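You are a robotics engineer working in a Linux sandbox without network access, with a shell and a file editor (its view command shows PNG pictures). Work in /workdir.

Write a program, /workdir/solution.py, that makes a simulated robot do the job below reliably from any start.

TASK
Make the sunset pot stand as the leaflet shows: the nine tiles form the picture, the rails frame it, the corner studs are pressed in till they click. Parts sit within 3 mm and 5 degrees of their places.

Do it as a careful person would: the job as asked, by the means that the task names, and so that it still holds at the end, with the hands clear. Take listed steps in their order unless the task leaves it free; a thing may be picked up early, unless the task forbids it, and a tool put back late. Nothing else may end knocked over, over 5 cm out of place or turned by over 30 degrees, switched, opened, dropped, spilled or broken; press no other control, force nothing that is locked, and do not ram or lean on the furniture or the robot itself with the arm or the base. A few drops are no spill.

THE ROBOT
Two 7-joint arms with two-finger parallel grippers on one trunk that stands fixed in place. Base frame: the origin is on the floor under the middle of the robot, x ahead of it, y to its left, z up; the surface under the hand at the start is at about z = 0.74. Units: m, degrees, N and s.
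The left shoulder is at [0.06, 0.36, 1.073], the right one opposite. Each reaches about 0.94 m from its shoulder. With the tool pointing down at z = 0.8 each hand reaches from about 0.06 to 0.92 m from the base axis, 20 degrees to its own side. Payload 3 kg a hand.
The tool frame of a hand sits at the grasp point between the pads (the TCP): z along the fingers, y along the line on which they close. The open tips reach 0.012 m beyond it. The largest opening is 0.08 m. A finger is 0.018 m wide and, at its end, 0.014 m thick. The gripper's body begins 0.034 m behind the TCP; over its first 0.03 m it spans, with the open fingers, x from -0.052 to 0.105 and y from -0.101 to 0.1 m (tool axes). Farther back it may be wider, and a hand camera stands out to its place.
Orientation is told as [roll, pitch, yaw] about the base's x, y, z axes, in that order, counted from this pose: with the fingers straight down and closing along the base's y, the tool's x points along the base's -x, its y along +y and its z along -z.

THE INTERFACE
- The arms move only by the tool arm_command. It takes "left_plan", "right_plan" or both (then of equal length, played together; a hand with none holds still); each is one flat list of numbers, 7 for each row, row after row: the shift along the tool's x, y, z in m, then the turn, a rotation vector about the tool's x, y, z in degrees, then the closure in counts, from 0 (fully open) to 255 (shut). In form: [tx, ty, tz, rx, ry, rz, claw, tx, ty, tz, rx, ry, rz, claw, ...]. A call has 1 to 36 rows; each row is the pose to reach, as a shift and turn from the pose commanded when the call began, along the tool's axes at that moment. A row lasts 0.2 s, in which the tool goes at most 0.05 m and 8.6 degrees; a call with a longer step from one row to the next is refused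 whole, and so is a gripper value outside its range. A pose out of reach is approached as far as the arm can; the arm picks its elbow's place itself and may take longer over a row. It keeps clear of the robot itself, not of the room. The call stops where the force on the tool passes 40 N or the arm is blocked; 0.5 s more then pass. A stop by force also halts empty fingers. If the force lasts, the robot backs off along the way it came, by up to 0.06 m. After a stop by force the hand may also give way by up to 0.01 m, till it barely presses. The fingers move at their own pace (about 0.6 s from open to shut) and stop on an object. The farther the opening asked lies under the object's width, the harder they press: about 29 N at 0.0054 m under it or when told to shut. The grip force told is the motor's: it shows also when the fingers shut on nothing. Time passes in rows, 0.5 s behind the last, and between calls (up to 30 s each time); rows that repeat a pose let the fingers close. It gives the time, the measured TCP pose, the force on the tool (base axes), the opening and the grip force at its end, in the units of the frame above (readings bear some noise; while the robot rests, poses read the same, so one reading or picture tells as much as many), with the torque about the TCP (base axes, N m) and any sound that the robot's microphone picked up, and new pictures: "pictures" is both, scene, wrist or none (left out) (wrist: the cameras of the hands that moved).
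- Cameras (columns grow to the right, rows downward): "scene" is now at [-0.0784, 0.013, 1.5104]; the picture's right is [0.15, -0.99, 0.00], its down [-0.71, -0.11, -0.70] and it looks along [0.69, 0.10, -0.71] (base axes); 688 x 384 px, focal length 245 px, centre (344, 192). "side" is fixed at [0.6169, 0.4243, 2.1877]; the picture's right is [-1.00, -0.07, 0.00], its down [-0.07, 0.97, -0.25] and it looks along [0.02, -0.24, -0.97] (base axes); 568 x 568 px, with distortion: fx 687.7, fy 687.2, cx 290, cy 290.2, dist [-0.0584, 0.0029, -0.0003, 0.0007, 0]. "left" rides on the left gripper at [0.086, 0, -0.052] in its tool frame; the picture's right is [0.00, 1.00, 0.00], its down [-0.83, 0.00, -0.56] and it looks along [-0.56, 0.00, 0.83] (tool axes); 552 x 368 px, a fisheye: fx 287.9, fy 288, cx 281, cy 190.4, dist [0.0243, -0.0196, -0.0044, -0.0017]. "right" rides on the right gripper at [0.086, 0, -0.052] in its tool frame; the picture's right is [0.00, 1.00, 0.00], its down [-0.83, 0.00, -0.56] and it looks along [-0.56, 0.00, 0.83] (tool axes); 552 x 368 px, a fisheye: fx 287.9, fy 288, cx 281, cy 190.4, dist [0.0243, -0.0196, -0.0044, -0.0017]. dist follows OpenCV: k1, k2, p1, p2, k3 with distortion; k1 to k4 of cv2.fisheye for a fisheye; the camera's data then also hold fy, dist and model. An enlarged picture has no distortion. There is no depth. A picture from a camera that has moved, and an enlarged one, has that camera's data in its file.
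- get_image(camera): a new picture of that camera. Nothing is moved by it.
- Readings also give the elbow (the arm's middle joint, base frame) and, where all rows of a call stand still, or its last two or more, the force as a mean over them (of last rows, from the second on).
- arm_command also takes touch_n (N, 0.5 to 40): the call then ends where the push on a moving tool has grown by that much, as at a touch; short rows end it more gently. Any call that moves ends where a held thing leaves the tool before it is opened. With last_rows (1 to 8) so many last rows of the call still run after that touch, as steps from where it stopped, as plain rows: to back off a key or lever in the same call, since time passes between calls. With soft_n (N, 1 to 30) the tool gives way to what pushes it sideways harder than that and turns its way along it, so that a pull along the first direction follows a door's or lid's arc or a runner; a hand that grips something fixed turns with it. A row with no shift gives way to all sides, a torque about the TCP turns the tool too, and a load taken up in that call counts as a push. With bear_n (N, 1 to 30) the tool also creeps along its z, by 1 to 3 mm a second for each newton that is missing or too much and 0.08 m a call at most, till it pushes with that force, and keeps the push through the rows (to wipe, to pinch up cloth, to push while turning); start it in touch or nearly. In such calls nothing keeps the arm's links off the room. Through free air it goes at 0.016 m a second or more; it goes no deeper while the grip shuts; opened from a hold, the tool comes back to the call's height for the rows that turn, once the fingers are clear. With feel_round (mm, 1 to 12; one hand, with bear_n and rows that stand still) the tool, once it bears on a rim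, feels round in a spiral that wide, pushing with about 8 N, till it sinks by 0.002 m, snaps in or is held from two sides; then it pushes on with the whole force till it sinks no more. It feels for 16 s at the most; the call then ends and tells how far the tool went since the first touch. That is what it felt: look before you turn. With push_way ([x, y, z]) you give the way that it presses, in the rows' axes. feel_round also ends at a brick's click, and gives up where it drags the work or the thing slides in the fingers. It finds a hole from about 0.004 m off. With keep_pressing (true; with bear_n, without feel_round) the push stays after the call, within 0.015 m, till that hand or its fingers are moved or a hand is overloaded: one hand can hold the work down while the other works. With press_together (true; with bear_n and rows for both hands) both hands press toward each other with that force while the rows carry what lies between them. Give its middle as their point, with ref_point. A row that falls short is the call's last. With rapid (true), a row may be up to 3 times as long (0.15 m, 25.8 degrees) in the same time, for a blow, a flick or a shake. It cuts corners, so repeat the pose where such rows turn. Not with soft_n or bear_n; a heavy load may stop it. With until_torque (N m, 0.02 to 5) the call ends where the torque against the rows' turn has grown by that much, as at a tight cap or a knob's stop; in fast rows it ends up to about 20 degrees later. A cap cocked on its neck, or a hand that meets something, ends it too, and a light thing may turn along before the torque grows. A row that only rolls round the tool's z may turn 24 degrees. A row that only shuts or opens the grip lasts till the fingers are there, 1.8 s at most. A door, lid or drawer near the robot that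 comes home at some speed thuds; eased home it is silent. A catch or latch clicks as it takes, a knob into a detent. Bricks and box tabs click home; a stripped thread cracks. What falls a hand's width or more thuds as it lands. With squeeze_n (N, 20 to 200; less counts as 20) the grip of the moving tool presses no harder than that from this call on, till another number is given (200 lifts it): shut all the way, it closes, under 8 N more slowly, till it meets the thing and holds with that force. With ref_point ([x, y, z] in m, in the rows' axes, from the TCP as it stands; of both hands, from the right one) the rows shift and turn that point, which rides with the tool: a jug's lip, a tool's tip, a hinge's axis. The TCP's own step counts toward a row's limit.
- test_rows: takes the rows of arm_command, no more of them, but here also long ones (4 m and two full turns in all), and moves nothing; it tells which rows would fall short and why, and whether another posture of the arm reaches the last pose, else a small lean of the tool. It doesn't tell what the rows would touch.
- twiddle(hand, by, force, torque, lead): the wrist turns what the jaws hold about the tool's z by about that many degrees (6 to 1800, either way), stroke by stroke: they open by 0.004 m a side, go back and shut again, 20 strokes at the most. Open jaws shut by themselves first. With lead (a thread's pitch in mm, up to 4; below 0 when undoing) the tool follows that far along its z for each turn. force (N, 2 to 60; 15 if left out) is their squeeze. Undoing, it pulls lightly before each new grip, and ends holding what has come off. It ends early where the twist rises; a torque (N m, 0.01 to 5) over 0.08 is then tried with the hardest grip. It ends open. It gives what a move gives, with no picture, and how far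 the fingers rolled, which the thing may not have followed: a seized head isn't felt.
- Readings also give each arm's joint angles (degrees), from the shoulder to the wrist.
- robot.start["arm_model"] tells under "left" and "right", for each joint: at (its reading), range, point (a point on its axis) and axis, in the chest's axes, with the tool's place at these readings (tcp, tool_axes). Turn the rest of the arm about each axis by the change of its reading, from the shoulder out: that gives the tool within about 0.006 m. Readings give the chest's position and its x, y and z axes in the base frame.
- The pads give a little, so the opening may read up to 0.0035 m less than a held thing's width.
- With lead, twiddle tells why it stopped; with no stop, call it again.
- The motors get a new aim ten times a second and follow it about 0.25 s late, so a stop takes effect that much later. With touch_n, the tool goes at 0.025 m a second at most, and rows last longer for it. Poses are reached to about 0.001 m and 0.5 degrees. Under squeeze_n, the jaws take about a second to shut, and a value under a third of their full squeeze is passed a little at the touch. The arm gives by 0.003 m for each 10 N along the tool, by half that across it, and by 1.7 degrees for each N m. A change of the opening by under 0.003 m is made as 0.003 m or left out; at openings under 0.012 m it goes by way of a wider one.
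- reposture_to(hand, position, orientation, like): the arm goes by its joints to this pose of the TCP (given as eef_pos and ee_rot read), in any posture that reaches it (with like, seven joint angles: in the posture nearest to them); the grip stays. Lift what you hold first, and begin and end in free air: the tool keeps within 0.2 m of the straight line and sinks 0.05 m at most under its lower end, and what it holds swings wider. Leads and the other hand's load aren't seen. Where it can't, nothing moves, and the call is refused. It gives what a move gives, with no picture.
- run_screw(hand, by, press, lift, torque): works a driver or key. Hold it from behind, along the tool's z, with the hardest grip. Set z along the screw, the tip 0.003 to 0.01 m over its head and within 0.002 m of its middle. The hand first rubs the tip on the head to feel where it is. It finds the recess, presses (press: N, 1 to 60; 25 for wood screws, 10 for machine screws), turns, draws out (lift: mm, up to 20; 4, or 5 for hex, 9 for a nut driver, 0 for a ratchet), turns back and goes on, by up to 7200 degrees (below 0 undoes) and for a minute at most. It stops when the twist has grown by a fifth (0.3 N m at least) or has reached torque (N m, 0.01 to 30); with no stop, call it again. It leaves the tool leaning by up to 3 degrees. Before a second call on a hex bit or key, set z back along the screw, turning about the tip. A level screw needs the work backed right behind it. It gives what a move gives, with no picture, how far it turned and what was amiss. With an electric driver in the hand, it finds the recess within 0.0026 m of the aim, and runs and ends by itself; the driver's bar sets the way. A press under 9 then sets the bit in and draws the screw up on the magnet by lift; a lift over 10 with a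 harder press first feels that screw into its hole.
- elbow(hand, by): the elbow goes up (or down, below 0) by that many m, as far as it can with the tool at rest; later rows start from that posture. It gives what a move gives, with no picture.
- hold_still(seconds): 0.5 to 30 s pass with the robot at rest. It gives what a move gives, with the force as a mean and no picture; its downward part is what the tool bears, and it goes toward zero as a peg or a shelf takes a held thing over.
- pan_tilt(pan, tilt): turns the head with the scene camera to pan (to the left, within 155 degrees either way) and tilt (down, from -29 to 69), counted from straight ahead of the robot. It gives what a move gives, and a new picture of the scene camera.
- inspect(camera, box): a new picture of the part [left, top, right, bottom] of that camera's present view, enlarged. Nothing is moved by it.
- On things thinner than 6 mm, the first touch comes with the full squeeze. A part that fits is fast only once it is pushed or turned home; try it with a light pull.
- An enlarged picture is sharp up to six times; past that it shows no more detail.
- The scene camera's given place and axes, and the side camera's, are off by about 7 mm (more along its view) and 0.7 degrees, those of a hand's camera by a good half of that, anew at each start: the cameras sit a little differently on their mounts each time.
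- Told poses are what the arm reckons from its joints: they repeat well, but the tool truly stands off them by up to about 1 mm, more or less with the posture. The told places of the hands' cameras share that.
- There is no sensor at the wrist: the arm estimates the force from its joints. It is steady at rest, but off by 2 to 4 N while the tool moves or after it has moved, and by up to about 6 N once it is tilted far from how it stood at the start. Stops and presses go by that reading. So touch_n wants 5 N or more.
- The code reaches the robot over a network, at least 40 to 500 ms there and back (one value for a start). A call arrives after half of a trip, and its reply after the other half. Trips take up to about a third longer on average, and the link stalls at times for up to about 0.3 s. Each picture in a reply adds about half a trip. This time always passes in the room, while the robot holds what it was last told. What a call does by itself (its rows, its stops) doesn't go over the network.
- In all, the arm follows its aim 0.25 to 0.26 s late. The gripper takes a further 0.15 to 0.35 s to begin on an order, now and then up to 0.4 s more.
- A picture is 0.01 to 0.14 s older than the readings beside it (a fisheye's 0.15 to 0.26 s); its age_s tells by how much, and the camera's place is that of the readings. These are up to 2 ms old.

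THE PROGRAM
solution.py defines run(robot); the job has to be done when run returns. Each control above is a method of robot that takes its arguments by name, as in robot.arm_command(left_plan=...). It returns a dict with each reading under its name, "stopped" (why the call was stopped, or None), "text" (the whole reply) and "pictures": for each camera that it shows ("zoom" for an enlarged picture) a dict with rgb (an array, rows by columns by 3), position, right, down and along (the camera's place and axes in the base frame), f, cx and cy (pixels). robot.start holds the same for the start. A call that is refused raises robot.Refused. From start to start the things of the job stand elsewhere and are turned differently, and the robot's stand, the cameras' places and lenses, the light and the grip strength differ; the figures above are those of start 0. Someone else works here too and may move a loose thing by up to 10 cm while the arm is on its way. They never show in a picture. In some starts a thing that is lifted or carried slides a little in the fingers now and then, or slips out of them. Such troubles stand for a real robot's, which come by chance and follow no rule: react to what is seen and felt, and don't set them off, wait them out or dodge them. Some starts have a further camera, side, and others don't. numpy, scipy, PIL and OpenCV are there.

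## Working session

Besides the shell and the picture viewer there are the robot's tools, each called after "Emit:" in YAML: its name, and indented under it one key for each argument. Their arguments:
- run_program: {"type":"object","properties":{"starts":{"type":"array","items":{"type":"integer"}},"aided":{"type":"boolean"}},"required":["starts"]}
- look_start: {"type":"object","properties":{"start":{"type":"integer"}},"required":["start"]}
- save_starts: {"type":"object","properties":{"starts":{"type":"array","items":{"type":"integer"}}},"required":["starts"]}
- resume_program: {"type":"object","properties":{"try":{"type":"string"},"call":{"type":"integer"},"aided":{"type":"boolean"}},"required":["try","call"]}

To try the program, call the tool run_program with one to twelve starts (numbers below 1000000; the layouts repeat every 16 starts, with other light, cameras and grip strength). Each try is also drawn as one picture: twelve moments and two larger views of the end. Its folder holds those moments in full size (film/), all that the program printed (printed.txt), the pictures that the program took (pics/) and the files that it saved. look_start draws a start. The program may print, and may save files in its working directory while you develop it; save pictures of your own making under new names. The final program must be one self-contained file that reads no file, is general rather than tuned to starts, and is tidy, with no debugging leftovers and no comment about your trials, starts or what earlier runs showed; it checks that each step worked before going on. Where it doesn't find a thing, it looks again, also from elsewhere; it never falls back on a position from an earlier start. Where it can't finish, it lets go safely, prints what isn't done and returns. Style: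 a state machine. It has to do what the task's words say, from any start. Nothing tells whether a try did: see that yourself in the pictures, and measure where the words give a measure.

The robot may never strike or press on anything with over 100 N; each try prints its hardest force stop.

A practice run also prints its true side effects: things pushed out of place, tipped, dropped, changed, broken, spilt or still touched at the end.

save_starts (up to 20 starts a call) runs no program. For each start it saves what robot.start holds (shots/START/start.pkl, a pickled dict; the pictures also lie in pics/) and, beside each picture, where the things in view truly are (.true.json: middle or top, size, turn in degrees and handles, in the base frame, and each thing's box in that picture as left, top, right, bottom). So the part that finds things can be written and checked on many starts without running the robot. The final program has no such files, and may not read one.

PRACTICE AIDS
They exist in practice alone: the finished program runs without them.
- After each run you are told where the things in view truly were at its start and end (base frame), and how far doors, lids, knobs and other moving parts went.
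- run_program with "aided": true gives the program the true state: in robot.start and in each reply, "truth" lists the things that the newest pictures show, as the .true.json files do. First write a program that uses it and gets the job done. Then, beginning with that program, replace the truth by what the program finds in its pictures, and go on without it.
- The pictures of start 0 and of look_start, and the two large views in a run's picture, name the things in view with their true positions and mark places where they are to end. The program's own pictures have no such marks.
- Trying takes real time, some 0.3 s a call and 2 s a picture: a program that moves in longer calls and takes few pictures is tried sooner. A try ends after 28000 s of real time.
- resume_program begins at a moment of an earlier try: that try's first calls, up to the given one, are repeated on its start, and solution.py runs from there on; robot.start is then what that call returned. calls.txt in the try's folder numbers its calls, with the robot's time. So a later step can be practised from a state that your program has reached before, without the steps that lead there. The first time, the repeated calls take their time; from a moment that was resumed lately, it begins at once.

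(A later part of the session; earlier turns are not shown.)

```bash
cd /workdir && cat src/40_finding.py src/50_bench.py
```

```text
# --------------------------------------------------------------------------
# Finding the things in pictures
# --------------------------------------------------------------------------

class TopView:
    """A view redrawn as seen from straight above, for things at the height z."""

    def __init__(self, view, z, x_range, y_range, cell):
        x, y = np.meshgrid(np.arange(*x_range, cell), np.arange(*y_range, cell), indexing="ij")
        self.cell, self.points = cell, np.dstack([x, y, np.full_like(x, z)])
        pixels = view.project(self.points)
        self.seen = view.holds(pixels, 1)
        self.seen &= ~hidden(view.blockers, view.eye, self.points.reshape(-1, 3)).reshape(x.shape)
        blur = 0.3 * cell * view.f / norm(self.points.mean((0, 1)) - view.eye)
        self.colour = view.sample(pixels, cv2.GaussianBlur(view.image, (0, 0), max(blur, 0.3))) + 1

    def inside(self, pose, half):
        return (abs(to_local(pose, self.points)[..., :2]) < half).all(-1)

    @cached_property
    def saturation(self):
        return np.ptp(self.colour, axis=2) / self.colour.max(2)

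    def tint(self, board):
        """Brightness, redness and blueness, all as logarithms against the board's own colour."""
        own = self.colour[self.inside(board, BOARD_HALF) & self.seen]
        pale = own[(own[:, 2] > 0.65 * own[:, 0]) & (own[:, 2] < own[:, 0])]
        red, green, blue = np.log(self.colour / (np.median(pale, 0) if len(pale) > 50 else (225, 210, 180))).T
        return green.T, (red - green).T, (blue - green).T

    def stamp(self, half_length, half_width, yaw=0.0, size=None):
        """A filter that averages over a turned rectangle."""
        reach = int((size or np.hypot(half_length, half_width)) / self.cell) + 1
        x, y = np.mgrid[-reach:reach + 1, -reach:reach + 1] * self.cell
        local = abs(to_local(level(0, 0, 0, yaw), np.dstack([x, y, 0 * x])))
        kernel = ((local[..., 0] < half_length) & (local[..., 1] < half_width)).astype(np.float32)
        return kernel / kernel.sum()


def peaks(score, least, radius, most):
    score, found = score.astype(np.float32), []
    while len(found) < most and score.max() > least:
        row, column = np.unravel_index(score.argmax(), score.shape)
        found.append((row, column))
        score = cv2.circle(np.ascontiguousarray(score), (int(column), int(row)), int(radius), least, -1)
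    return found


def outlines(mask):
    found = cv2.findContours(mask.astype(np.uint8), cv2.RETR_EXTERNAL, cv2.CHAIN_APPROX_NONE)[0]
    return sorted(found, key=cv2.contourArea, reverse=True)


def opened(mask, size):
    kernel = cv2.getStructuringElement(cv2.MORPH_ELLIPSE, (size, size))
    return cv2.morphologyEx(mask.astype(np.uint8), cv2.MORPH_OPEN, kernel)


def four_corners(outline):
    """Top left, top right, bottom right and bottom left corner of a four-sided outline."""
    points = outline[:, 0].astype(float)
    rough = [points[np.argmax(points @ way)] for way in ((-1, -1), (1, -1), (1, 1), (-1, 1))]
    sides = []
    for a, b in zip(rough, rough[1:] + rough[:1]):
        outward = unit(b - a)[::-1] * (1, -1)
        near = points[norm(points - (a + b) / 2, axis=1) < 0.33 * norm(b - a)].astype(np.float32)
        dx, dy, x, y = cv2.fitLine(near, cv2.DIST_HUBER, 0, 0.01, 0.01).ravel()
        x, y = (x, y) + 0.5 * outward
        sides.append(np.cross((x, y, 1), (x + dx, y + dy, 1)))
    corners = np.array([np.cross(sides[k - 1], sides[k]) for k in range(4)])
    return corners[:, :2] / corners[:, 2:]


def spot_empty_base(view):
    """A rough pose of the bare base: the one large square of warm wood colour."""
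    z = TABLE_Z + BOARD_THICK + BASE_HEIGHT
    top = TopView(view, z, (0.5, 1.0), (-0.6, 0.7), 0.002)
    red, green, blue = np.moveaxis(top.colour, -1, 0)
    wood = top.seen & (blue < 0.62 * red) & (green < 0.88 * red) & (green > 0.55 * red) & (blue < green)
    wood = cv2.morphologyEx(wood.astype(np.uint8), cv2.MORPH_CLOSE, np.ones((3, 3)))
    for outline in outlines(opened(wood, 41)):
        (column, row), size, angle = cv2.minAreaRect(outline)
        if all(abs(side * top.cell - 2 * BASE_HALF) < 0.04 for side in size):
            return level(*top.points[round(row), round(column)], wrap(-angle, 90))
    return None


def spot_board(view, base):
    """A rough pose of the board: the large oblong of wood that the base stands on."""
    x, y, z = base[:3, 3] - (0, 0, BASE_HEIGHT)
    top = TopView(view, z, (x - 0.35, x + 0.25), (y - 0.7, y + 0.7), 0.004)
    red, green, blue = np.moveaxis(top.colour, -1, 0)
    wood = np.float32(top.seen & (blue < 0.92 * red) & (green < red))
    inner, outer = (cv2.filter2D(wood, -1, top.stamp(*BOARD_HALF + margin)) for margin in (0, 0.03))
    return level(*top.points[peaks(inner - 0.6 * outer, -1, 1, 1)[0]])


def spot_rim(view, board):
    """A rough pose of the base, whatever lies on it: a square frame of warm wood colour."""
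    x, y, z = board[:3, 3] + (0, 0, BASE_HEIGHT - 0.003)
    top = TopView(view, z, (x - 0.28, x + 0.28), (y - 0.4, y + 0.4), 0.002)
    light, red, blue = top.tint(board)
    wood, dark = np.float32(top.seen & (blue < -0.15) & (red > 0.08)), np.float32(top.seen & (light < -0.25) & (red > 0))
    yaws, scores = np.arange(-44, 45, 2), []
    for yaw in yaws:
        inner, outer, beyond = (np.float32(top.stamp(half, half, yaw, 0.17) > 0) for half in (0.094, 0.104, 0.114))
        scores.append(cv2.filter2D(wood + dark, -1, 2 * outer - inner - beyond, borderType=cv2.BORDER_CONSTANT))
    which, *at = np.unravel_index(np.argmax(scores), np.shape(scores))
    return along_sight(view, level(*top.points[tuple(at)], yaws[which]), board[2, 3] + BASE_HEIGHT)


def spot_table(view, board):
    """The table top round the board: the grey-green area, as a box."""
    top = TopView(view, TABLE_Z, (0.4, 1.1), (-0.8, 1.0), 0.004)
    light, red, blue = top.tint(board)
    green = (red < -0.1) & (red > -0.35) & (blue > 0.06) & (blue < 0.35) & (light > -0.8)
    area = outlines(opened(top.seen & green | top.inside(board, BOARD_HALF + 0.015), 5))[0][:, 0]
    rim = to_local(board, top.points[area[:, 1], area[:, 0]])
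    low, high = np.percentile(rim, (2, 98), axis=0)
    return Box.spanning((low[0], 0.5), (low[1], high[1]), (-BOARD_THICK - 0.04, -BOARD_THICK)).at(board)


class Leaflet:
    """Where the leaflet stands, and the nine tile faces in its view from above."""
    FACE = 24

    def __init__(self, wall, picture):
        self.wall = wall
        n = self.FACE
        self.faces = [picture[r * n:(r + 1) * n, c * n:(c + 1) * n] for r in range(3) for c in range(3)]

    @classmethod
    def read(cls, view):
        darkest, lightest = view.image.min(2), view.image.max(2)
        paper = np.percentile(darkest, 93)
        sheets = outlines(opened((darkest > 0.86 * paper) & (darkest > 0.86 * lightest), 3))
        if not sheets:
            return None
        sheet = cv2.fillConvexPoly(np.zeros(darkest.shape, np.uint8), cv2.convexHull(sheets[0]), 1)
        corners = four_corners(outlines(sheet)[0])
        drawings = [outline for outline in outlines(opened((sheet > 0) & (darkest < 0.6 * paper), 3))
                    if 0.02 < cv2.contourArea(outline) / sheet.sum() < 0.2]
        if len(drawings) < 3:
            return None
        last = min(drawings, key=lambda outline: norm(outline[:, 0].mean(0) - corners[2]))
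        size = 6 * cls.FACE
        frame = size * (0.5 + np.array([(-1, -1), (1, -1), (1, 1), (-1, 1)]) * BASE_HALF / BED_HALF / 2) - 0.5
        warp = cv2.getPerspectiveTransform(np.float32(four_corners(last)), np.float32(frame))
        picture = cv2.warpPerspective(view.image, warp, (size, size))
        picture = cv2.resize(picture, None, fx=0.5, fy=0.5, interpolation=cv2.INTER_AREA)
        if np.mean(picture.min(2) < 0.6 * picture.max(2)) < 0.5:
            return None
        right, left = view.on_level(corners[2:], TABLE_Z)
        foot = level(*(left + right) / 2, np.degrees(np.arctan2(*(left - right)[1::-1])) - 90)
        half = norm(left - right) / 2
        wall = Box.spanning((0, 0.1), (-half, half), (-0.01, 0.3)).at(foot @ rigid(turn=(0, LEAFLET_LEAN, 0)))
        return cls(wall, picture)

    def likeness(self, view, pose):
        """How well the tile at this pose matches each face (rows) at each quarter turn (columns)."""
        ticks = (0.5 - (np.arange(2 * self.FACE) + 0.5) / (2 * self.FACE)) * TILE_PITCH
        x, y = np.meshgrid(ticks, ticks, indexing="ij")
        points = to_world(pose, np.dstack([x, y, np.full_like(x, TILE_THICK / 2)]))
        pixels = view.project(points)
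        seen = view.holds(pixels, 0) & ~hidden(view.blockers, view.eye, points.reshape(-1, 3)).reshape(x.shape)
        seen = seen[::2, ::2][2:-2, 2:-2]
        if seen.mean() < 0.6:
            return np.zeros((9, 4))
        face = traits(cv2.resize(view.sample(pixels), None, fx=0.5, fy=0.5, interpolation=cv2.INTER_AREA), seen)
        return np.array([[face @ traits(np.rot90(drawn, k), seen) for k in range(4)] for drawn in self.faces])


def traits(face, seen):
    """A unit vector of a face's colours, of their layout and of its fine detail, whatever the light."""
    face = np.ascontiguousarray(face[2:-2, 2:-2])
    smooth = cv2.GaussianBlur(face, (0, 0), 0.7)
    detail = (smooth - cv2.GaussianBlur(face, (0, 0), 2.5))[seen]
    smooth = smooth[seen]
    kinds = smooth - smooth.mean(), smooth - smooth.mean(0), detail
    return unit(np.concatenate([unit(kind.ravel()) for kind in kinds]))


def spot_tiles(top, free, faces):
    """Rough poses of tiles: places where a disc looks like the middle of one of the faces."""
    radius = int(0.021 / top.cell)
    rows, columns = np.nonzero(np.hypot(*np.mgrid[-radius:radius + 1, -radius:radius + 1]) <= radius)
    offsets = (np.c_[rows, columns, 0 * rows] - (radius, radius, 0))[(rows + columns) % 2 == 0]
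    yaws = np.arange(0, 360, 10)
    patterns = []
    for face, yaw in product(faces, yaws):
        at = np.float32((0.5 - to_local(level(0, 0, 0, yaw), offsets * top.cell) / TILE_PITCH) * len(face) - 0.5)
        patterns.append(cv2.remap(face, at[None, :, 1], at[None, :, 0], cv2.INTER_LINEAR)[0])

    def describe(discs):
        whole, layout = discs - discs.mean((1, 2), keepdims=True), discs - discs.mean(1, keepdims=True)
        return unit(np.hstack([unit(kind.reshape(len(discs), -1)) for kind in (whole, layout)]))

    vivid = cv2.blur(top.saturation, (radius, radius)) > 0.27
    usable = cv2.erode(np.uint8(top.seen), np.ones((2 * radius + 3,) * 2), borderValue=0) > 0
    rows, columns = np.nonzero(vivid & usable & free)
    score, best = np.zeros(top.seen.shape), np.zeros(top.seen.shape, int)
    patterns = describe(np.array(patterns)).T
    for start in range(0, len(rows), 2000):
        r, c = rows[start:start + 2000], columns[start:start + 2000]
        match = describe(top.colour[r[:, None] + offsets[:, 0], c[:, None] + offsets[:, 1]]) @ patterns
        score[r, c], best[r, c] = match.max(1), match.argmax(1)
    return [level(*top.points[at] - (0, 0, TILE_THICK / 2), yaws[best[at] % len(yaws)])
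            for at in peaks(score, 0.7, 0.04 / top.cell, 12)]


def centred_on_paint(top, pose):
    """The pose moved to the middle of the strongly coloured patch that it lies in."""
    painted = top.points[top.seen & ((top.saturation > 0.36) | (top.colour.max(2) < 70))]
    for _ in range(5):
        patch = painted[norm(painted - pose[:3, 3], axis=1) < 0.04]
        if len(patch):
            pose = shifted(pose, (patch.mean(0) - pose[:3, 3]) * (1, 1, 0))
    return pose


def spot_rails(top, free, board):
    """Rough poses of rails: bars of dark brown."""
    light, red, blue = top.tint(board)
    brown = np.float32(top.seen & free & (light < -0.5) & (red > 0.08) & (light + red < -0.3) & (blue > -0.19))
    yaws, found = np.arange(0, 180, 4), []
    while len(found) < 5 and brown.sum() * top.cell ** 2 > 0.0012:
        cover = np.array([cv2.filter2D(brown, -1, top.stamp(RAIL_HALF_LENGTH + 0.004, RAIL_HALF + 0.002, yaw),
                                       borderType=cv2.BORDER_CONSTANT) for yaw in yaws])
        which, *at = np.unravel_index(cover.argmax(), cover.shape)
        if cover.max() < 0.55:
            break
        found.append(level(*top.points[tuple(at)], yaws[which]))
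        brown[top.inside(found[-1], (RAIL_HALF_LENGTH + 0.01, RAIL_HALF + 0.01))] = 0
    return found


def whiteness(top, board):
    """From 0 to 1: as colourless as a stud, and lighter than the table."""
    light, red, blue = top.tint(board)
    return (np.clip((blue - 0.04) / 0.04, 0, 1) * np.clip((0.3 - blue) / 0.05, 0, 1) * (red < 0.05)
            * np.clip((light + 0.2 + 4 * np.minimum(red + 0.085, 0.06)) / 0.1, 0, 1) * top.seen)


def spot_studs(top, free, board):
    """Rough places of studs: small white spots."""
    white = np.float32(whiteness(top, board) * free)
    inner, outer = (cv2.filter2D(white, -1, top.stamp(half, half)) for half in (0.012, 0.035))
    return [top.points[at] for at in peaks((inner - outer) * free, 0.25, 0.026 / top.cell, 8)]


# --------------------------------------------------------------------------
# What lies where on the bench
# --------------------------------------------------------------------------

def resting(shape, pose, z):
    """The pose moved up or down till the shape stands on the height z."""
    return raised(pose, z - to_world(pose, shape.corners)[:, 2].min())


def along_sight(view, pose, z):
    """The pose moved along its line of sight till its middle is at the height z."""
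    ray = pose[:3, 3] - view.eye
    return shifted(pose, ray * (z - pose[2, 3]) / ray[2])


class Bench:
    def __init__(self, table, board, leaflet, base):
        self.table, self.board, self.leaflet, self.base = table, board, leaflet, base
        self.loose = []
        self.built = {}   # place -> the part there, posed in the base's frame

    @property
    def board_z(self):
        return self.board[2, 3]

    def built_parts(self):
        return [part.at(self.base) for part in self.built.values()]

    def open_places(self):
        return [place for place in PLACES if place not in self.built]

    def missing(self):
        """The kinds of which a part is unaccounted for."""
        known = [part.kind for part in [*self.loose, *self.built.values()]]
        return [kind for kind in KINDS if known.count(kind) < kind.count]

    def sort_out(self):
        """Count a tile as built once it lies in its place, and a tile or a rail as loose once it does not."""
        for place, part in list(self.built.items()):
            if part.kind is not STUDS and not place.filled_by(part.pose):
                self.loose.append(self.built.pop(place).at(self.base))
        for part, place in self.placed_tiles().items():
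            self.build_in(place, part)

    def placed_tiles(self):
        return {part: place for place, part in product(self.open_places(), self.loose)
                if part.kind is TILES and place.takes(part) and place.filled_by(inverse(self.base) @ part.pose)}

    def build_in(self, place, part):
        self.loose.remove(part)
        self.built[place] = replace(part, pose=place.seat(inverse(self.base) @ part.pose))

    def room_outside(self, place):
        """From how far outside its place a part can be brought in."""
        outer = [box for other, part in self.built.items() if other.rank[0] > place.rank[0] for box in part.boxes]
        return 0.0035 if separation(place.kind.shape.at(place.pose), outer) > 0.004 else 0.0

    def ground(self):
        return [self.table, self.leaflet.wall] + BOARD.at(self.board)

    def stand(self):
        return BASE.at(self.base) + [box for part in self.built_parts() for box in part.boxes]

    def solids(self, without=None):
        return self.ground() + self.stand() + [box for part in self.loose if part is not without for box in part.boxes]

    def skyline(self):
        """The height of the tallest thing on the table, the leaflet aside."""
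        return max(box.corners()[:, 2].max() for box in self.solids() if box is not self.leaflet.wall)

    def screens(self, without=None):
        """The solids, made a little smaller, so that they hide only what is surely behind them."""
        return [box.grown(-0.001) for box in self.solids(without)]

    def heights(self, points):
        """The height of the table, the board or the stand under these points."""
        heights = np.full(len(points), self.board_z - BOARD_THICK)
        for box in BOARD.at(self.board) + self.stand():
            over = (abs(to_local(box.pose, points)[:, :2]) < box.half[:2]).all(1)
            heights[over] = np.maximum(heights[over], box.pose[2, 3] + box.half[2])
        return heights

    def at_rest(self, shape, pose):
        """How a tile or a rail lies if it is laid down here: flat, or leaning on an edge."""
        flat = level(*pose[:3, 3], yaw_of(pose))
        half = shape.corners.max(0)
        underside = to_world(flat, list(product(*(np.linspace(-h, h, int(h / 0.0015)) for h in half[:2]), [0])))
        levers = np.c_[underside[:, :2] - flat[:2, 3], np.ones(len(underside))]
        *slope, z = linprog((0, 0, 1), -levers, -self.heights(underside), bounds=(None, None)).x
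        up = unit(np.array([-slope[0], -slope[1], 1]))
        lean = unit(np.cross((0, 0, 1), up)) * np.degrees(np.arccos(min(up[2], 1)))
        return nudged(flat, (0, 0, z + half[2] * up[2] - flat[2, 3]), lean)

    def ways_to_lie(self, view, shape, rough):
        """The poses at rest that would appear about where the rough pose does."""
        seats = [level(*(self.base @ place.pose)[:3, 3], yaw_of(rough))
                 for place in self.open_places() if place.kind.shape is shape]
        starts = product((0, -0.008, 0.014, 0.024), ((0, 0), (0.005, 0), (-0.005, 0), (0, 0.005), (0, -0.005)))
        rests = [self.at_rest(shape, shifted(along_sight(view, rough, rough[2, 3] + rise), (*off, 0)))
                 for rise, off in starts]
        ways = []
        for pose in seats + rests:
            seen = along_sight(view, rough, pose[2, 3])
            if apart(pose, seen)[0] < 0.009:
                pose[:3, 3] = seen[:3, 3]
                if not any(np.all(np.less(apart(pose, other), (0.004, 4))) for other in ways):
                    ways.append(pose)
        return ways

    def settled(self, view, shape, pose):
        """The pose moved along its line of sight till the shape touches what it lies on."""
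        supports = [self.table] + BOARD.at(self.board) + self.stand()
        moves = (along_sight(view, pose, pose[2, 3] + rise) for rise in np.arange(0.006, -0.007, -0.0005))
        return next((moved for moved in moves if separation(shape.at(moved), supports) < 0), pose)

    def fit_lying(self, view, shape, rough, yaw):
        """Fits of a tile or a rail near a rough pose: lying as it should, or else leaning on something unknown."""
        others = [box.grown(-0.003) for box in self.ground() + self.stand()]
        fits = [fit_shape([view], shape, pose, freedom(0.003, yaw, 0, 1.5 * (tilt_of(pose) > 1)), others)
                for pose in self.ways_to_lie(view, shape, rough)]
        if max((fit.share for fit in fits), default=0) < 0.6:
            fits.append(fit_shape([view], shape, rough, freedom(0.003, yaw, 0.002, yaw), others))
        return [replace(fit, pose=self.settled(view, shape, fit.pose)) if tilt_of(fit.pose) > 1 else fit for fit in fits]

    def tile_near(self, view, top, rough):
        found, centred = [], centred_on_paint(top, rough)
        for start in (rough, centred, centred @ level(0, 0, 0, 25), centred @ level(0, 0, 0, -25)):
            for fit in self.fit_lying(view, TILE, start, 8):
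                likeness = self.leaflet.likeness(view, fit.pose)
                second, first = np.sort(likeness.ravel())[-2:]
                face, turns = np.unravel_index(likeness.argmax(), likeness.shape)
                if fit.share > 0.5 and first > 0.55 and first - second > 0.04:
                    found.append(Part(TILES, fit.pose @ level(0, 0, 0, 90 * turns), int(face), first + fit.merit))
            if found and best_of(found).quality > 1.6:
                break
        return best_of(found)

    def rail_near(self, view, rough):
        return best_of(Part(RAILS, fit.pose, quality=fit.merit)
                       for fit in self.fit_lying(view, RAIL, rough, 2.5) if fit.passes(0.5))

    def stud_near(self, view, top, spot):
        """The stud at a white spot: on its stem, on its side or on its cap."""
        white = whiteness(top, self.board) * (norm(top.points - spot, axis=2) < 0.03)
        others = [box.grown(-0.002) for box in self.ground() + self.stand()]
        around = 0.008 * np.array([(1, 1, 0), (1, -1, 0), (-1, 1, 0), (-1, -1, 0)])

        def overlap(pose):
            outline = np.zeros(white.shape, np.uint8)
            for box in STUD.at(pose):
                cells = (view.on_level(view.project(box.grown(-0.001).corners()), spot[2]) - top.points[0, 0]) / top.cell
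                cv2.fillConvexPoly(outline, cv2.convexHull(np.int32(np.rint(cells[:, 1::-1]))), 1)
            return (outline * white).sum() / max(np.maximum(outline * top.seen, white).sum(), 1)

        def attempts(tilt, yaws, spread, doubt):
            for yaw, z in product(yaws, self.board_z + np.array([0, -BOARD_THICK, BASE_HEIGHT + TILE_THICK])):
                pose = level(*spot, yaw) @ rigid(turn=(0, tilt, 0))
                pose = along_sight(view, pose, resting(STUD, pose, z)[2, 3])
                if (abs(self.heights(pose[:3, 3] + around) - z) < 0.003).any():
                    fit = fit_shape([view], STUD, pose, freedom(0.004, spread), others)
                    sunk = separation(STUD.at(fit.pose), others) < -0.001
                    borne = self.heights(fit.pose[:3, 3] + around / 4).max() > z - 0.003
                    quality = (fit.share + fit.merit + overlap(fit.pose)) / 2 - doubt - 0.15 * (sunk or not borne)
                    yield Part(STUDS, fit.pose, quality=quality)

        found = list(attempts(0, (0, 30, 60), 10, 0))
        if max((part.quality for part in found), default=0) < 0.97:
            found += [*attempts(STUD_LEAN, range(0, 360, 30), 10, 0.06), *attempts(180, (0, 30, 60), 10, 0.12)]
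        return best_of(part for part in found if part.quality > 0.7)

    def sightings(self, view, kinds):
        """The parts of these kinds that the view shows whole."""
        low, high = self.table.corners().min(0), self.table.corners().max(0)
        top = TopView(view, self.board_z + TILE_THICK, (low[0] - 0.04, min(high[0], 1.05)),
                      (low[1] - 0.04, min(high[1] + 0.04, 0.8)), 0.002)
        behind = hidden([self.leaflet.wall.grown(0.012)], view.eye, top.points.reshape(-1, 3)).reshape(top.seen.shape)
        free = (self.table.distance(top.points) < 0.03) & ~behind
        free &= ~hidden([box for part in self.built_parts() if part.kind is RAILS for box in part.boxes],
                        view.eye, top.points.reshape(-1, 3)).reshape(free.shape)
        faces = [face for k, face in enumerate(self.leaflet.faces) if k not in [place.face for place in self.built]]
        for kind in kinds:
            if kind is TILES:
                parts = [self.tile_near(view, top, rough) for rough in spot_tiles(top, free, faces)]
            elif kind is RAILS:
                parts = [self.rail_near(view, rough) for rough in spot_rails(top, free, self.board)]
            else:
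                parts = [self.stud_near(view, top, spot) for spot in spot_studs(top, free, self.board)]
            for part in filter(None, parts):
                built = [other for other in self.built_parts() if (other.kind, other.face) == (kind, part.face)]
                twin = any(apart(along_sight(view, part.pose, other.middle[2]), other.pose)[0] < 0.012 for other in built)
                if view.holds(view.project(part.surroundings(0))).all() and not twin:
                    yield part

    def take_stock(self, views, kinds):
        """Renew the list of loose parts. One that is not seen is kept unless another sighting takes its place."""
        built = self.built_parts()
        seen = sorted((part for view in views for part in self.sightings(view, kinds)), key=lambda part: -part.quality)
        self.loose = [part for part in distinct(built + seen + self.loose) if part not in built]

    def shows(self, view, part):
        """False if the view shows another face, or another turn of it, where this tile is thought to be."""
        if part.kind is not TILES:
            return True
        likeness = self.leaflet.likeness(view, part.pose)
        return likeness[part.face, 0] > likeness.max() - 0.08 or likeness.max() < 0.6

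    def follow_part(self, view, part):
        """Measure a loose part anew. Tells whether it was found."""
        freedoms = freedom(0.002, 2.5, 0.001, 1), freedom(0.005, 6, 0.002, 5)
        fit = best_fit(view, part.kind.shape, part.pose, freedoms, self.screens(part))
        found = fit.passes(0.5) and self.shows(view, replace(part, pose=fit.pose))
        if found:
            part.pose = fit.pose
        return found

    def follow_base(self, view, guess=None):
        """Measure the base anew. Tells whether it was found."""
        guess = self.base if guess is None else guess
        parts = [part.at(guess) for part in self.built.values()] + self.loose
        covers = [box.grown(0.001) for part in parts for box in part.boxes]
        fit = best_fit(view, BASE, guess, (freedom(0.001, 0.4, 0.0005), freedom(0.005, 2, 0.0005)), covers)
        if fit.passes(0.6):
            self.base = fit.pose
        return fit.passes(0.6)

    def follow_built(self, view, places):
        """Measure the parts in these places. Returns the places at which the view does not show the part."""
        view, unseen = view.within(self.base), []
        loose = [box.at(inverse(self.base)) for other in self.loose for box in other.boxes]
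        for place in places:
            part = self.built[place]
            covers = [box.grown(-0.0005) for other in self.built.values() if other is not part for box in other.boxes]
            freedoms = freedom(0.0007, 0.7), freedom(0.003, 3)
            fit = best_fit(view, part.kind.shape, place.seat(part.pose), freedoms, covers + loose)
            if fit.passes(0.58) and self.shows(view, replace(part, pose=fit.pose)):
                part.pose = fit.pose
            else:
                unseen.append(place)
        return unseen


def best_of(parts):
    return max(parts, key=lambda part: part.quality, default=None)


def distinct(parts):
    """The first sighting of each part, and no more parts than the kit has."""
    kept = []
    for part in parts:
        peers = [other for other in kept if other.kind is part.kind]
        twice = part.kind is TILES and any(other.face == part.face for other in peers)
        inside = separation(part.boxes, [box for other in kept for box in other.boxes]) < -0.005
        if not twice and not inside and len(peers) < part.kind.count:
            kept.append(part)
    return kept
```

```bash
cd /workdir && cat src/60_arms.py src/65_calibration.py
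```

```text
# --------------------------------------------------------------------------
# The robot: its cameras and its arms
# --------------------------------------------------------------------------

class Trouble(Exception):
    """A step did not go as planned."""


class Link:
    """The robot's controls, with the newest readings."""

    def __init__(self, robot):
        self.robot, self.readings = robot, dict(robot.start)
        self.clicked = False   # during the last call

    def call(self, control, **arguments):
        try:
            reply = getattr(self.robot, control)(**arguments)
        except self.robot.Refused as refusal:
            raise Trouble(f"{control} was refused: {refusal}") from refusal
        self.readings.update(reply)
        self.clicked = any(sound in str(reply.get("heard")) for sound in ("snap", "click"))
        return reply


class Camera:
    def __init__(self, link, name):
        self.link, self.name = link, name
        self.whole = link.call("get_image", camera=name)["pictures"][name]
        self.mount = np.eye(4)   # where the camera truly sits, from where it is told to

    def enlarge(self, box):
        return self.link.call("inspect", camera=self.name, box=[float(side) for side in box])["pictures"]["zoom"]

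    def frame(self, told, points):
        """The part of the whole picture that holds these points."""
        local = to_local(told @ self.mount, points)
        flat = np.clip(local[:, :2] / np.maximum(local[:, 2:], 0.01), -0.8, 0.8)
        if self.whole.get("model") == "fisheye":
            flat = unit(flat) * np.arctan(norm(flat, axis=1, keepdims=True))
        pixels = flat * self.whole["f"] + (self.whole["cx"], self.whole["cy"])
        size = np.array(self.whole["rgb"].shape[1::-1])
        return [*np.clip(pixels.min(0), 0, size - 20), *np.clip(pixels.max(0), 20, size)]


class Head(Camera):
    def __init__(self, link):
        super().__init__(link, "scene")

    def aim(self, pan, tilt):
        self.whole = self.link.call("pan_tilt", pan=pan, tilt=tilt)["pictures"]["scene"]
        return View(self.whole, self.mount)

    def look(self, points):
        return View(self.enlarge(self.frame(told_pose(self.whole), points)), self.mount)


class Arm:
    UPPER_ARM, FOREARM, WRIST_OFFSET, WRIST_LENGTH = 0.3266, 0.3928, 0.088, 0.207
    MOST_STRETCH, FULL_STRETCH, MOST_ROLL, LEAST_BEND = 0.7145, 0.718, 150.0, -15.0
    ROW_SHIFT, ROW_TURN, ROWS = 0.045, 8.0, 20
    ELBOW_UP = [-18, -24, 0, 155, 0, 50, -18]   # joint angles at rest

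    def __init__(self, link, name, side):
        self.link, self.name, self.side = link, name, side
        self.camera = Camera(link, name)
        self.shoulder = np.array([0.06, 0.36 * side, 1.073])
        self.rest = tool_pose((0.42, 0.48 * side, 1.0))
        self.skew = np.zeros(3)   # how the tool truly leans, from how it is told to
        self.opening = WIDEST_GAP
        self.load = None   # the part in the hand, posed in the tool's frame

    def reading(self, name):
        return self.link.readings[f"{self.name}_{name}"]

    @property
    def pose(self):
        turn = Rotation.from_euler("xyz", self.reading("ee_rot"), degrees=True).as_rotvec(degrees=True)
        return nudged(rigid(self.reading("eef_pos"), turn) @ DOWN, 0, self.skew)

    @property
    def gap(self):
        return self.reading("finger_gap")

    @property
    def swivel(self):
        """How far the elbow has wandered from the upright plane through the shoulder and the wrist."""
        reach = to_world(self.pose, (0, 0, -self.WRIST_LENGTH)) - self.shoulder
        return abs((self.reading("elbow") - self.shoulder) @ unit(np.cross(reach, (0, 0, 1))))

    def boxes(self, tool):
        return hand_boxes(tool, self.opening) + [box.at(tool) for box in (self.load.boxes if self.load else [])]

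    def look(self, points):
        view = View(self.camera.enlarge(self.camera.frame(self.pose @ LENS, points)))
        tool = nudged(view.told @ inverse(LENS), 0, self.skew)
        tool[:3, 3] = self.reading("eef_pos")
        view.pose = tool @ LENS @ self.camera.mount
        view.blockers = [box.grown(0.001).at(tool) for box in fingers(self.gap)]
        return view

    def middle_yaw(self, position):
        """The tool's yaw at which the last joint is in the middle of its range."""
        ahead, left = position[:2] - self.shoulder[:2]
        return np.degrees(np.arctan2(left, ahead)) - 45 * self.side

    def posture(self, tool):
        """The wrist's distance from the shoulder, its bend, and its roll from the middle of its range."""
        axis = tool[:3, 2]
        wrist = tool[:3, 3] - self.WRIST_LENGTH * axis - self.shoulder
        wrist -= self.WRIST_OFFSET * unit(wrist - (wrist @ axis) * axis)
        stretch = norm(wrist)
        fold = np.arccos(min((self.FOREARM ** 2 + stretch ** 2 - self.UPPER_ARM ** 2) / (2 * self.FOREARM * stretch), 1))
        forearm_dip = np.degrees(fold - np.arcsin(wrist[2] / stretch)) + 12
        tool_dip = np.degrees(np.arctan2(-axis[2], axis[:2] @ unit(wrist[:2])))
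        yaw = yaw_of(rigid(turn=(*-lean_of(tool), 0)) @ tool @ DOWN)
        return stretch, tool_dip - forearm_dip, wrap(yaw - self.middle_yaw(wrist + self.shoulder))

    def strain(self, tool):
        """How near this pose is to the arm's limits: 0 well within them, infinite beyond."""
        stretch, bend, roll = self.posture(tool)
        slack = np.array([(self.MOST_STRETCH - stretch) / 0.01, (bend - self.LEAST_BEND) / 25,
                          (self.MOST_ROLL - abs(roll)) / 20])
        return np.maximum(1 - slack, 0).sum() if slack.min() >= 0 else np.inf

    def rows(self, poses):
        start, claw = inverse(self.pose), round(255 * np.clip(1 - self.opening / WIDEST_GAP, 0, 1))
        steps = [start @ pose for pose in poses]
        return {f"{self.name}_plan": [float(value) for step in steps for value in (*step[:3, 3], *turn_of(step), claw)]}

    def move(self, *targets, pace=1.0, touch=None):
        """Go straight through the targets. Tells whether a touch of this many newtons ended it early."""
        poses = []
        for start, end in zip((self.pose,) + targets, targets):
            count = int(max(np.divide(apart(start, end), (self.ROW_SHIFT * pace, self.ROW_TURN)))) + 1
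            poses += [between(start, end, (k + 1) / count) for k in range(count)]
        poses.append(poses[-1])
        for first in range(0, len(poses), self.ROWS):
            options = {"touch_n": touch} if touch else {}
            stopped = self.link.call("arm_command", **self.rows(poses[first:first + self.ROWS]), **options)["stopped"]
            if self.load and not self.holds(self.load.kind.width):
                name, self.load = self.load.kind.name, None
                raise Trouble(f"the {name} left the fingers")
            if stopped and touch:
                return True
            if stopped:
                raise Trouble(f"the {self.name} arm was stopped: {stopped}")
        distance, angle = apart(self.pose, targets[-1])
        if distance > 0.008 or angle > 4:
            raise Trouble(f"the {self.name} arm fell short")
        return False

    def settle(self, target, within):
        """Repeat a small move till the load is off by less than this along the tool's axes, or something resists."""
        points = self.load.surroundings(0) if self.load else np.zeros((1, 3))
        force = np.array(self.reading("force"))
        for _ in range(6):
            off = abs(to_world(inverse(target) @ self.pose, points) - points).max(0)
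            if (off < within).all() or norm(self.reading("force") - force) > 3.5:
                break
            self.move(target)

    def raise_elbow(self):
        self.link.call("reposture_to", hand=self.name, position=self.rest[:3, 3].tolist(), orientation=[0, 0, 0],
                       like=self.ELBOW_UP)

    def press(self, force, *poses, **options):
        """Bear straight down with this force, through these poses. Tells whether something clicked."""
        down = [float(value) for value in -self.pose[2, :3]]
        reply = self.link.call("arm_command", **self.rows([self.pose] * 4 + list(poses)), bear_n=force, push_way=down,
                               **options)
        DEBUG("press", self.reading("eef_pos"), self.reading("force"), reply.get("heard"))
        return self.link.clicked

    def withdraw(self):
        """Go up out of a press. The first step is long, since the arm's aim lies deep in what it pressed."""
        self.link.call("arm_command", **self.rows([raised(self.pose, height) for height in (0.016, 0.028, 0.04)]))

    def set_gap(self, gap):
        self.opening = gap
        self.link.call("arm_command", **self.rows([self.pose] * 2))

    def holds(self, width):
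        return -0.004 < self.gap - width < 0.004

    def grip(self, width):
        """Shut on something this wide. Tells whether it is there."""
        self.set_gap(max(width - 0.008, 0))
        return self.holds(width)

    def route(self, target, floor=TABLE_Z + 0.08, wall=()):
        """Waypoints to the target: above the floor, clear of the wall, within reach and the wrist's range."""
        ends = []
        for tool in (self.pose, target):
            middle = self.middle_yaw(tool[:3, 3])
            yaw = yaw_of(rigid(turn=(*-lean_of(tool), 0)) @ tool @ DOWN)
            ends.append([*tool[:3, 3], middle + wrap(yaw - middle), *lean_of(tool)])
        change = np.subtract(*ends)
        count = int(max(norm(change[:3]) / 0.04, norm(change[3:]) / 7)) + 2
        waypoints = []
        for x, y, z, yaw, *lean in np.linspace(*ends, count):
            tool = tool_pose((x, y, z), yaw, lean)
            tool = raised(tool, max(floor - min(box.corners()[:, 2].min() for box in self.boxes(tool)), 0))
            for _ in range(30 if 0 < len(waypoints) < count - 1 else 0):
                if self.posture(tool)[0] < self.MOST_STRETCH and separation(self.boxes(tool), wall) > 0.015:
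                    break
                tool = shifted(tool, 0.005 * unit((self.shoulder - tool[:3, 3]) * (1, 1, 0)))
            waypoints.append(tool)
        return waypoints + [target]


# --------------------------------------------------------------------------
# Where the cameras truly sit
# --------------------------------------------------------------------------

def base_corners(base, margin=0.01):
    return block(BASE_HALF + margin, BASE_HALF + margin, -BASE_HEIGHT, 0.012).at(base).corners()


def fit_bare_base(view, *guesses):
    """The bare base as a camera of unknown mount sees it."""
    fits = [fit_shape([view], BASE, guess, freedom(0.005, 0.8, 0.006, 0.6))
            for guess in (spot_empty_base(view), *guesses) if guess is not None]
    best = max(fits, key=lambda fit: fit.merit, default=None)
    if best is None or best.share < 0.55:
        raise Trouble("the base is not to be seen")
    return best.pose


def calibrate_hand(arm, base):
    """Find a hand camera's mount from three views of the base and of the fingers. Returns the base's pose."""
    arm.camera.mount, arm.skew = np.eye(4), np.zeros(3)
    sightings, finger_views = [], []
    for back, aside, height, yaw in ((0.09, 0.08, 0.18, 0), (0.04, 0.10, 0.16, -80), (0.07, 0.12, 0.18, -140)):
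        arm.move(*arm.route(tool_pose(base[:3, 3] + (-back, aside * arm.side, height), yaw * arm.side)))
        view = arm.look(base_corners(base, 0.015))
        base = fit_bare_base(view, base)
        sightings.append((view.pose @ inverse(LENS), inverse(view.pose) @ base))
        if len(finger_views) < 2:
            view = arm.look(np.vstack([box.grown(0.008).at(arm.pose).corners() for box in fingers(arm.gap)[::2]]))
            view.blockers = []
            finger_views.append(view)

    def unpack(values):
        mount, truth = rigid(values[:3] / 1000, values[3:6]), level(*base[:3, 3] + values[6:9] / 1000, values[9])
        return mount, truth, np.r_[values[10:], 0]

    def misfit(values, pads):
        mount, truth, skew = unpack(values)
        offs = [inverse(truth) @ nudged(tool, 0, skew) @ LENS @ mount @ seen for tool, seen in sightings]
        if pads is None:
            anchors = 600 * (truth[2, 3] - TABLE_Z - BOARD_THICK - BASE_HEIGHT), yaw_of(LENS @ mount @ inverse(LENS))
        else:
            anchors = *(8000 * (LENS @ mount @ pads)[:3, 3]), 3 * yaw_of(LENS @ mount @ pads)
        return np.concatenate([np.r_[1000 * off[:3, 3], 3 * turn_of(off)] for off in offs] + [anchors, skew])

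    rough = least_squares(misfit, np.zeros(12), args=(None,))
    for view in finger_views:
        view.pose = LENS @ unpack(rough.x)[0]
    fit = fit_shape(finger_views, finger_marks(arm.gap), np.eye(4), freedom(0.0012, 0.5, 0.0012))
    fine = least_squares(misfit, rough.x, args=(inverse(finger_views[0].pose) @ fit.pose,))
    DEBUG("calibrated", arm.name, fit.share, fit.pose[:3, 3] * 1000, yaw_of(fit.pose), fine.x[:6], fine.x[9:], abs(fine.fun).max())
    if fit.share < 0.5 or abs(fine.fun).max() > 1.5:
        raise Trouble(f"the views of the {arm.name} camera do not agree")
    arm.camera.mount, base, arm.skew = unpack(fine.x)
    return base


def calibrate_head(head, base):
    """Find the head camera's mount from its view of the base, whose pose is known."""
    head.mount = np.eye(4)
    view = head.look(base_corners(base, 0.035))
    head.mount = inverse(view.told) @ base @ inverse(fit_bare_base(view, base)) @ view.told
    distance, angle = apart(head.mount, np.eye(4))
    DEBUG("head", distance, angle)
    if distance > 0.04 or angle > 3.5:
        raise Trouble("the head camera does not see the base where the hands do")
```

```bash
cd /workdir && cat src/70_planning.py
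```

```text
# --------------------------------------------------------------------------
# Choosing how to take a part and where to set it down
# --------------------------------------------------------------------------

@dataclass(eq=False)
class Grasp:
    tool: np.ndarray   # in the part's frame
    depth: float       # of the fingertips under the part's top
    cost: float
    square: bool       # upright and central enough to fit the part into the stand


def make_grasps(kind, yaws, pitches, offsets, depths, square):
    """Grasps across the part's width, pitched about the line on which the fingers close."""
    length, _, top = kind.half
    grasps = []
    for pitch, offset, depth in product({*pitches, *np.negative(pitches)}, {*offsets, *np.negative(offsets)}, depths):
        tool = rigid(turn=(0, pitch, 0)) @ DOWN
        pad = fingers(0)[0].at(tool).corners()
        tool = shifted(tool, (offset - pad[:, 0].mean(), 0, top - depth - pad[:, 2].min()))
        cost = (pitch / 25) ** 2 + 3 * (offset / length) ** 2 + (1 + abs(pitch) / 10) * (1 - depth / max(depths))
        if separation([box.at(tool) for box in HAND_BODY], kind.shape.boxes) > 0.004:
            grasps += [Grasp(level(0, 0, 0, yaw) @ tool, depth, cost, square(abs(pitch), abs(offset))) for yaw in yaws]
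    return sorted(grasps, key=lambda grasp: grasp.cost)


GRASPS = {
    TILES: make_grasps(TILES, (0, 90, 180, 270), (0, 12, 24, 36, 48), (0, 0.009, 0.018), (0.0045, 0.0065, 0.0085),
                       lambda pitch, offset: pitch <= 12 and offset <= 0.009),
    RAILS: make_grasps(RAILS, (0, 180), (0, 12, 24, 36), (0, 0.01, 0.02, 0.04, 0.06), (0.004, 0.008, 0.013),
                       lambda pitch, offset: pitch == 0 and offset <= 0.02),
    STUDS: make_grasps(STUDS, (0, 90, 180, 270), (0, 12, 24, 36, 48, 126), (0, 0.005), (0.0075, 0.013),
                       lambda pitch, offset: pitch <= 12 and offset == 0)}

# How far over its place a part may be let go, where the fingers have no room beside it.
MOST_DROP = {TILES: 0.0056, RAILS: 0.003, STUDS: 0.0}
TIP_ROOM = 0.0007


@dataclass
class Errand:
    """One move of a part: to a place in the stand or, with no place, to a free spot."""
    arm: Arm
    part: Part
    grasp: Grasp
    opening: float
    cost: float
    goal: np.ndarray = None
    place: Place = None
    manner: str = "carry"   # or, with the fingertips on its top, "drag" or "press"

    @property
    def tool(self):
        return self.part.pose @ self.grasp.tool


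def cheapest(errands):
    return min(filter(None, errands), key=lambda errand: errand.cost, default=None)


class Planner:
    def __init__(self, bench, arms):
        self.bench, self.arms = bench, arms
        self.failures = []   # the manner and the tool's pose of errands that went wrong

    def doubt(self, manner, tool):
        """A cost for trying again what has gone wrong."""
        offs = [apart(tool, pose) for failed, pose in self.failures if failed == manner]
        return sum(distance < 0.012 and (angle < 10 or manner != "carry") for distance, angle in offs)

    @staticmethod
    def near(boxes, pose):
        return [box for box in boxes if box.distance(pose[:3, 3]) < 0.2]

    @staticmethod
    def room(tool, kind, solids):
        """The widest useful opening at which the hand fits here, with a cost for tightness."""
        if separation([box.at(tool) for box in HAND_BODY], solids) < 0.005:
            return None
        for play, spare, cost in ((0.007, 0.003, 0), (0.004, 0.002, 0.5), (0.0025, 0.001, 1.5)):
            reach = [box.grown((spare, spare, 0)).at(tool) for box in fingers(kind.width + 2 * play)]
            if separation(reach, solids) > TIP_ROOM - spare * np.sin(np.radians(norm(lean_of(tool)))):
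                return kind.width + 2 * play, cost
        return None

    def picks(self, part, solids, square=False):
        """The ways to take the part as it lies, best first."""
        solids, found = self.near(solids, part.pose), []
        for grasp in GRASPS[part.kind]:
            tool = part.pose @ grasp.tool
            if square > grasp.square or norm(lean_of(tool)) > 56 or abs(tool[2, 1]) > 0.35:
                continue
            strains = {arm: arm.strain(tool) for arm in self.arms}
            room = min(strains.values()) < np.inf and self.room(tool, part.kind, solids)
            if room:
                cost = grasp.cost + room[1] + self.doubt("carry", tool)
                found += [Errand(arm, part, grasp, room[0], cost + strain) for arm, strain in strains.items()
                          if strain < np.inf]
        return sorted(found, key=lambda errand: errand.cost)

    def drop(self, tool, kind, solids, slack=0.0):
        """How far above this pose the hand has to let go, or None if that is too far."""
        for height in np.arange(0, MOST_DROP[kind] + slack + 1e-6, 0.0004):
            if separation(hand_boxes(raised(tool, height), kind.width + 0.007), solids) > TIP_ROOM:
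                return height
        return None

    def fitting(self, part, place, solids):
        """The best way to carry the part straight to its place."""
        best, goal = None, self.bench.base @ place.pose
        around = self.near(solids, goal)
        for pick, alike in product(self.picks(part, solids, square=True), part.kind.alike):
            tool = goal @ alike @ pick.grasp.tool
            if best and pick.cost >= best.cost:
                break
            cost = pick.cost + pick.arm.strain(tool) if tilt_of(alike) < 1 else np.inf
            drop = self.drop(tool, part.kind, around) if cost < np.inf else None
            if drop is not None:
                roll = pick.arm.posture(tool)[2] - pick.arm.posture(pick.tool)[2]
                cost += 300 * drop + abs(roll) / 600 + 0.5 * abs(part.middle[1] - pick.arm.shoulder[1])
                if not best or cost < best.cost:
                    best = replace(pick, cost=cost, goal=goal @ alike, place=place)
        return best

    def free_spots(self, part, solids, wish, tilt=0.0):
        """Poses on the board where the part could lie with room round it, the most wished first."""
        reach = BOARD_HALF - part.kind.width / 2 - 0.006
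        grid = product(np.linspace(-reach[0], reach[0], 15), np.linspace(-reach[1], reach[1], 38), [0])
        standing = [box for box in solids if box.corners()[:, 2].max() > self.bench.board_z + 0.002]
        for point in sorted(to_world(self.bench.board, list(grid)), key=wish):
            if clearance(standing, point[None] + (0, 0, 0.003)) < part.kind.width / 2 + 0.012:
                continue
            for yaw in range(0, 360, 30):
                pose = resting(part.kind.shape, level(*point, yaw) @ rigid(turn=(0, tilt, 0)), point[2])
                on_board = (abs(to_local(self.bench.board, to_world(pose, part.kind.shape.corners)))[:, :2] < BOARD_HALF).all()
                if on_board and separation(part.kind.shape.at(pose), standing) > 0.012:
                    yield pose

    def setting_down(self, part, solids, spots, worth, patience=40):
        """The best way to carry the part to one of these spots; worth gives the cost of going on from there."""
        picks, best, tried = self.picks(part, solids)[:24], None, 0
        for spot in spots if picks else ():
            around, options = self.near(solids, spot), []
            for pick in picks:
                tool = spot @ pick.grasp.tool
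                strain = pick.arm.strain(tool) if norm(lean_of(tool)) < 56 else np.inf
                room = strain < np.inf and self.room(tool, part.kind, around)
                if room:
                    cost = pick.cost + strain + room[1] + apart(spot, part.pose)[1] / 200
                    options.append(replace(pick, goal=spot, cost=cost))
                    break
            for option in options:
                option.cost += worth(replace(part, pose=spot))
                best = option if option.cost < (best.cost if best else np.inf) else best
                tried += 1 if best else 0.1
            if tried > patience:
                break
        return best

    def presses(self, part, solids):
        """The ways to lay the fingertips on the part's top."""
        half = part.kind.half
        for arm, pitch, back, flip in product(self.arms, (0, 20, 32, 44), (0, 0.012, 0.024), (0, 180)):
            outward = unit((part.middle - arm.shoulder) * (1, 1, 0))
            spot = *np.clip(-back * outward @ part.pose[:3, :2], 0.007 - half[:2], half[:2] - 0.007), half[2]
            yaw = np.degrees(np.arctan2(outward[1], outward[0])) if pitch else yaw_of(part.pose) + 90
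            tool = tool_pose((0, 0, 0), yaw + flip, pitch * np.cross(outward, (0, 0, 1))[:2])
            tip = to_world(tool, (-PAD_HALF * np.sign(round(tool[2, 0], 3)), 0, TIP))
            tool = shifted(tool, to_world(part.pose, spot) - tip)
            opening = 0 if pitch else half[0] / 2
            cost = arm.strain(tool) + pitch / 30 + 40 * back + (0 if pitch else tilt_of(part.pose) / 4)
            body = [box.at(tool) for box in HAND_BODY]
            if cost < np.inf and separation(body, solids + part.boxes) > 0.012:
                yield Errand(arm, part, Grasp(inverse(part.pose) @ tool, 0, 0, False), opening, cost, manner="drag")

    def dragging(self, part, solids, goals):
        """The best way to drag the part to one of these goals, each given with a cost."""
        best, presses = None, list(self.presses(part, solids))
        for (goal, worth), press in product(goals, presses):
            tool = slide(part.pose, goal) @ press.tool
            cost = press.cost + worth + press.arm.strain(tool) + self.doubt("drag", press.tool)
            if cost < (best.cost if best else np.inf) and separation([box.at(tool) for box in HAND_BODY], solids) > 0.012:
                best = replace(press, goal=goal, cost=cost)
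        return best

    def drawing_near(self, part, solids):
        """A drag that brings a part from the edge of the arms' reach to where it can be taken."""
        neighbours = [box for other in self.bench.loose if other is not part for box in other.boxes] + self.bench.stand()
        goals, as_it_lies = [], min((pick.cost for pick in self.picks(part, solids)), default=np.inf)
        for heading in (180, 150, 210):
            for distance in np.arange(0.01, 0.075, 0.01):
                shift = to_world(level(0, 0, 0, heading), (distance, 0, 0))
                goal = self.bench.at_rest(part.kind.shape, shifted(part.pose, shift))
                if separation(part.kind.shape.at(goal), neighbours) < 0.003 or goal[2, 3] > part.middle[2] + 0.007:
                    break
                if tilt_of(goal) < 1 and tilt_of(self.bench.at_rest(part.kind.shape, shifted(goal, (0.008, 0, 0)))) < 1:
                    pick = cheapest(self.picks(replace(part, pose=goal), solids))
                    if pick and pick.cost < as_it_lies - 1:
                        goals.append((goal, pick.cost + 10 * distance + abs(heading - 180) / 100))
        return self.dragging(part, solids, goals)

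    def pressing(self, part, place):
        """The handiest way to press on a part that lies in its place."""
        def cost(press):
            distance, angle = apart(press.arm.pose, press.tool)
            return press.cost + 2 * distance + angle / 400 + self.doubt("press", press.tool)

        presses = self.presses(part, self.bench.solids(part))
        return cheapest(replace(press, manner="press", place=place, cost=cost(press) - 2) for press in presses)

    def direct(self, place, parts):
        """The best single move that fills the place."""
        errands = []
        for part in filter(place.takes, parts):
            solids, lying = self.bench.solids(part), inverse(self.bench.base) @ part.pose
            distance, angle = apart(place.seat(lying), lying)
            errands.append(self.fitting(part, place, solids))
            if part.kind is not TILES and place.filled_by(lying):
                errands.append(self.pressing(part, place))
            elif part.kind is not STUDS and distance < 0.012 and angle < 20:
                errands.append(self.dragging(part, solids, [(self.bench.base @ place.seat(lying), 0)]))
        return cheapest(errand and replace(errand, place=place) for errand in errands)

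    def relay(self, place):
        """A move that brings a part to where it can be taken for the place."""
        target = (self.bench.base @ place.pose)[:3, 3]
        for part in sorted(filter(place.takes, self.bench.loose), key=lambda part: norm(part.middle - target)):
            solids = self.bench.solids(part)

            def worth(moved):
                onward = self.fitting(moved, place, solids)
                return onward.cost if onward else np.inf

            def wish(point):
                return norm(point - target) + 0.5 * norm(point - part.middle) + 0.3 * point[0]

            errand = self.setting_down(part, solids, self.free_spots(part, solids, wish), worth)
            if part.kind is not STUDS and (not errand or errand.grasp.cost > 2):
                errand = self.drawing_near(part, solids) or errand
            if part.kind is STUDS and not errand and tilt_of(part.pose) > 100:
                errand = self.setting_down(part, solids, self.free_spots(part, solids, wish, STUD_LEAN), lambda moved: 0)
            if errand:
                return errand
        return None

    def removal(self, part, site):
        """A carry that takes the part off the site, to where it is easy to take again."""
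        solids = self.bench.solids(part)

        def worth(moved):
            return min((pick.cost for pick in self.picks(moved, solids + site, square=True)), default=8.0)

        def wish(point):
            return norm(point - part.middle) + 2 * max(point[0] - 0.78, 0) + 2 * max(0.17 - abs(point[1]), 0)

        return self.setting_down(part, solids, self.free_spots(part, solids + site, wish), worth)

    def unloading(self, arm):
        """Where the hand can set down what it holds, however that sits in the fingers."""
        solids, grasp = self.bench.solids(), Grasp(inverse(arm.load.pose), 0, 0, False)
        for tilt in (0, STUD_LEAN) if arm.load.kind is STUDS else (0,):
            for spot in self.free_spots(arm.load, solids, lambda point: norm(point - arm.pose[:3, 3]) + 0.5 * point[0], tilt):
                tool = raised(spot @ grasp.tool, 0.002)
                if arm.strain(tool) < 1 and self.room(tool, arm.load.kind, solids):
                    return Errand(arm, arm.load.at(arm.pose), grasp, arm.opening, 0, spot)
        return None
```

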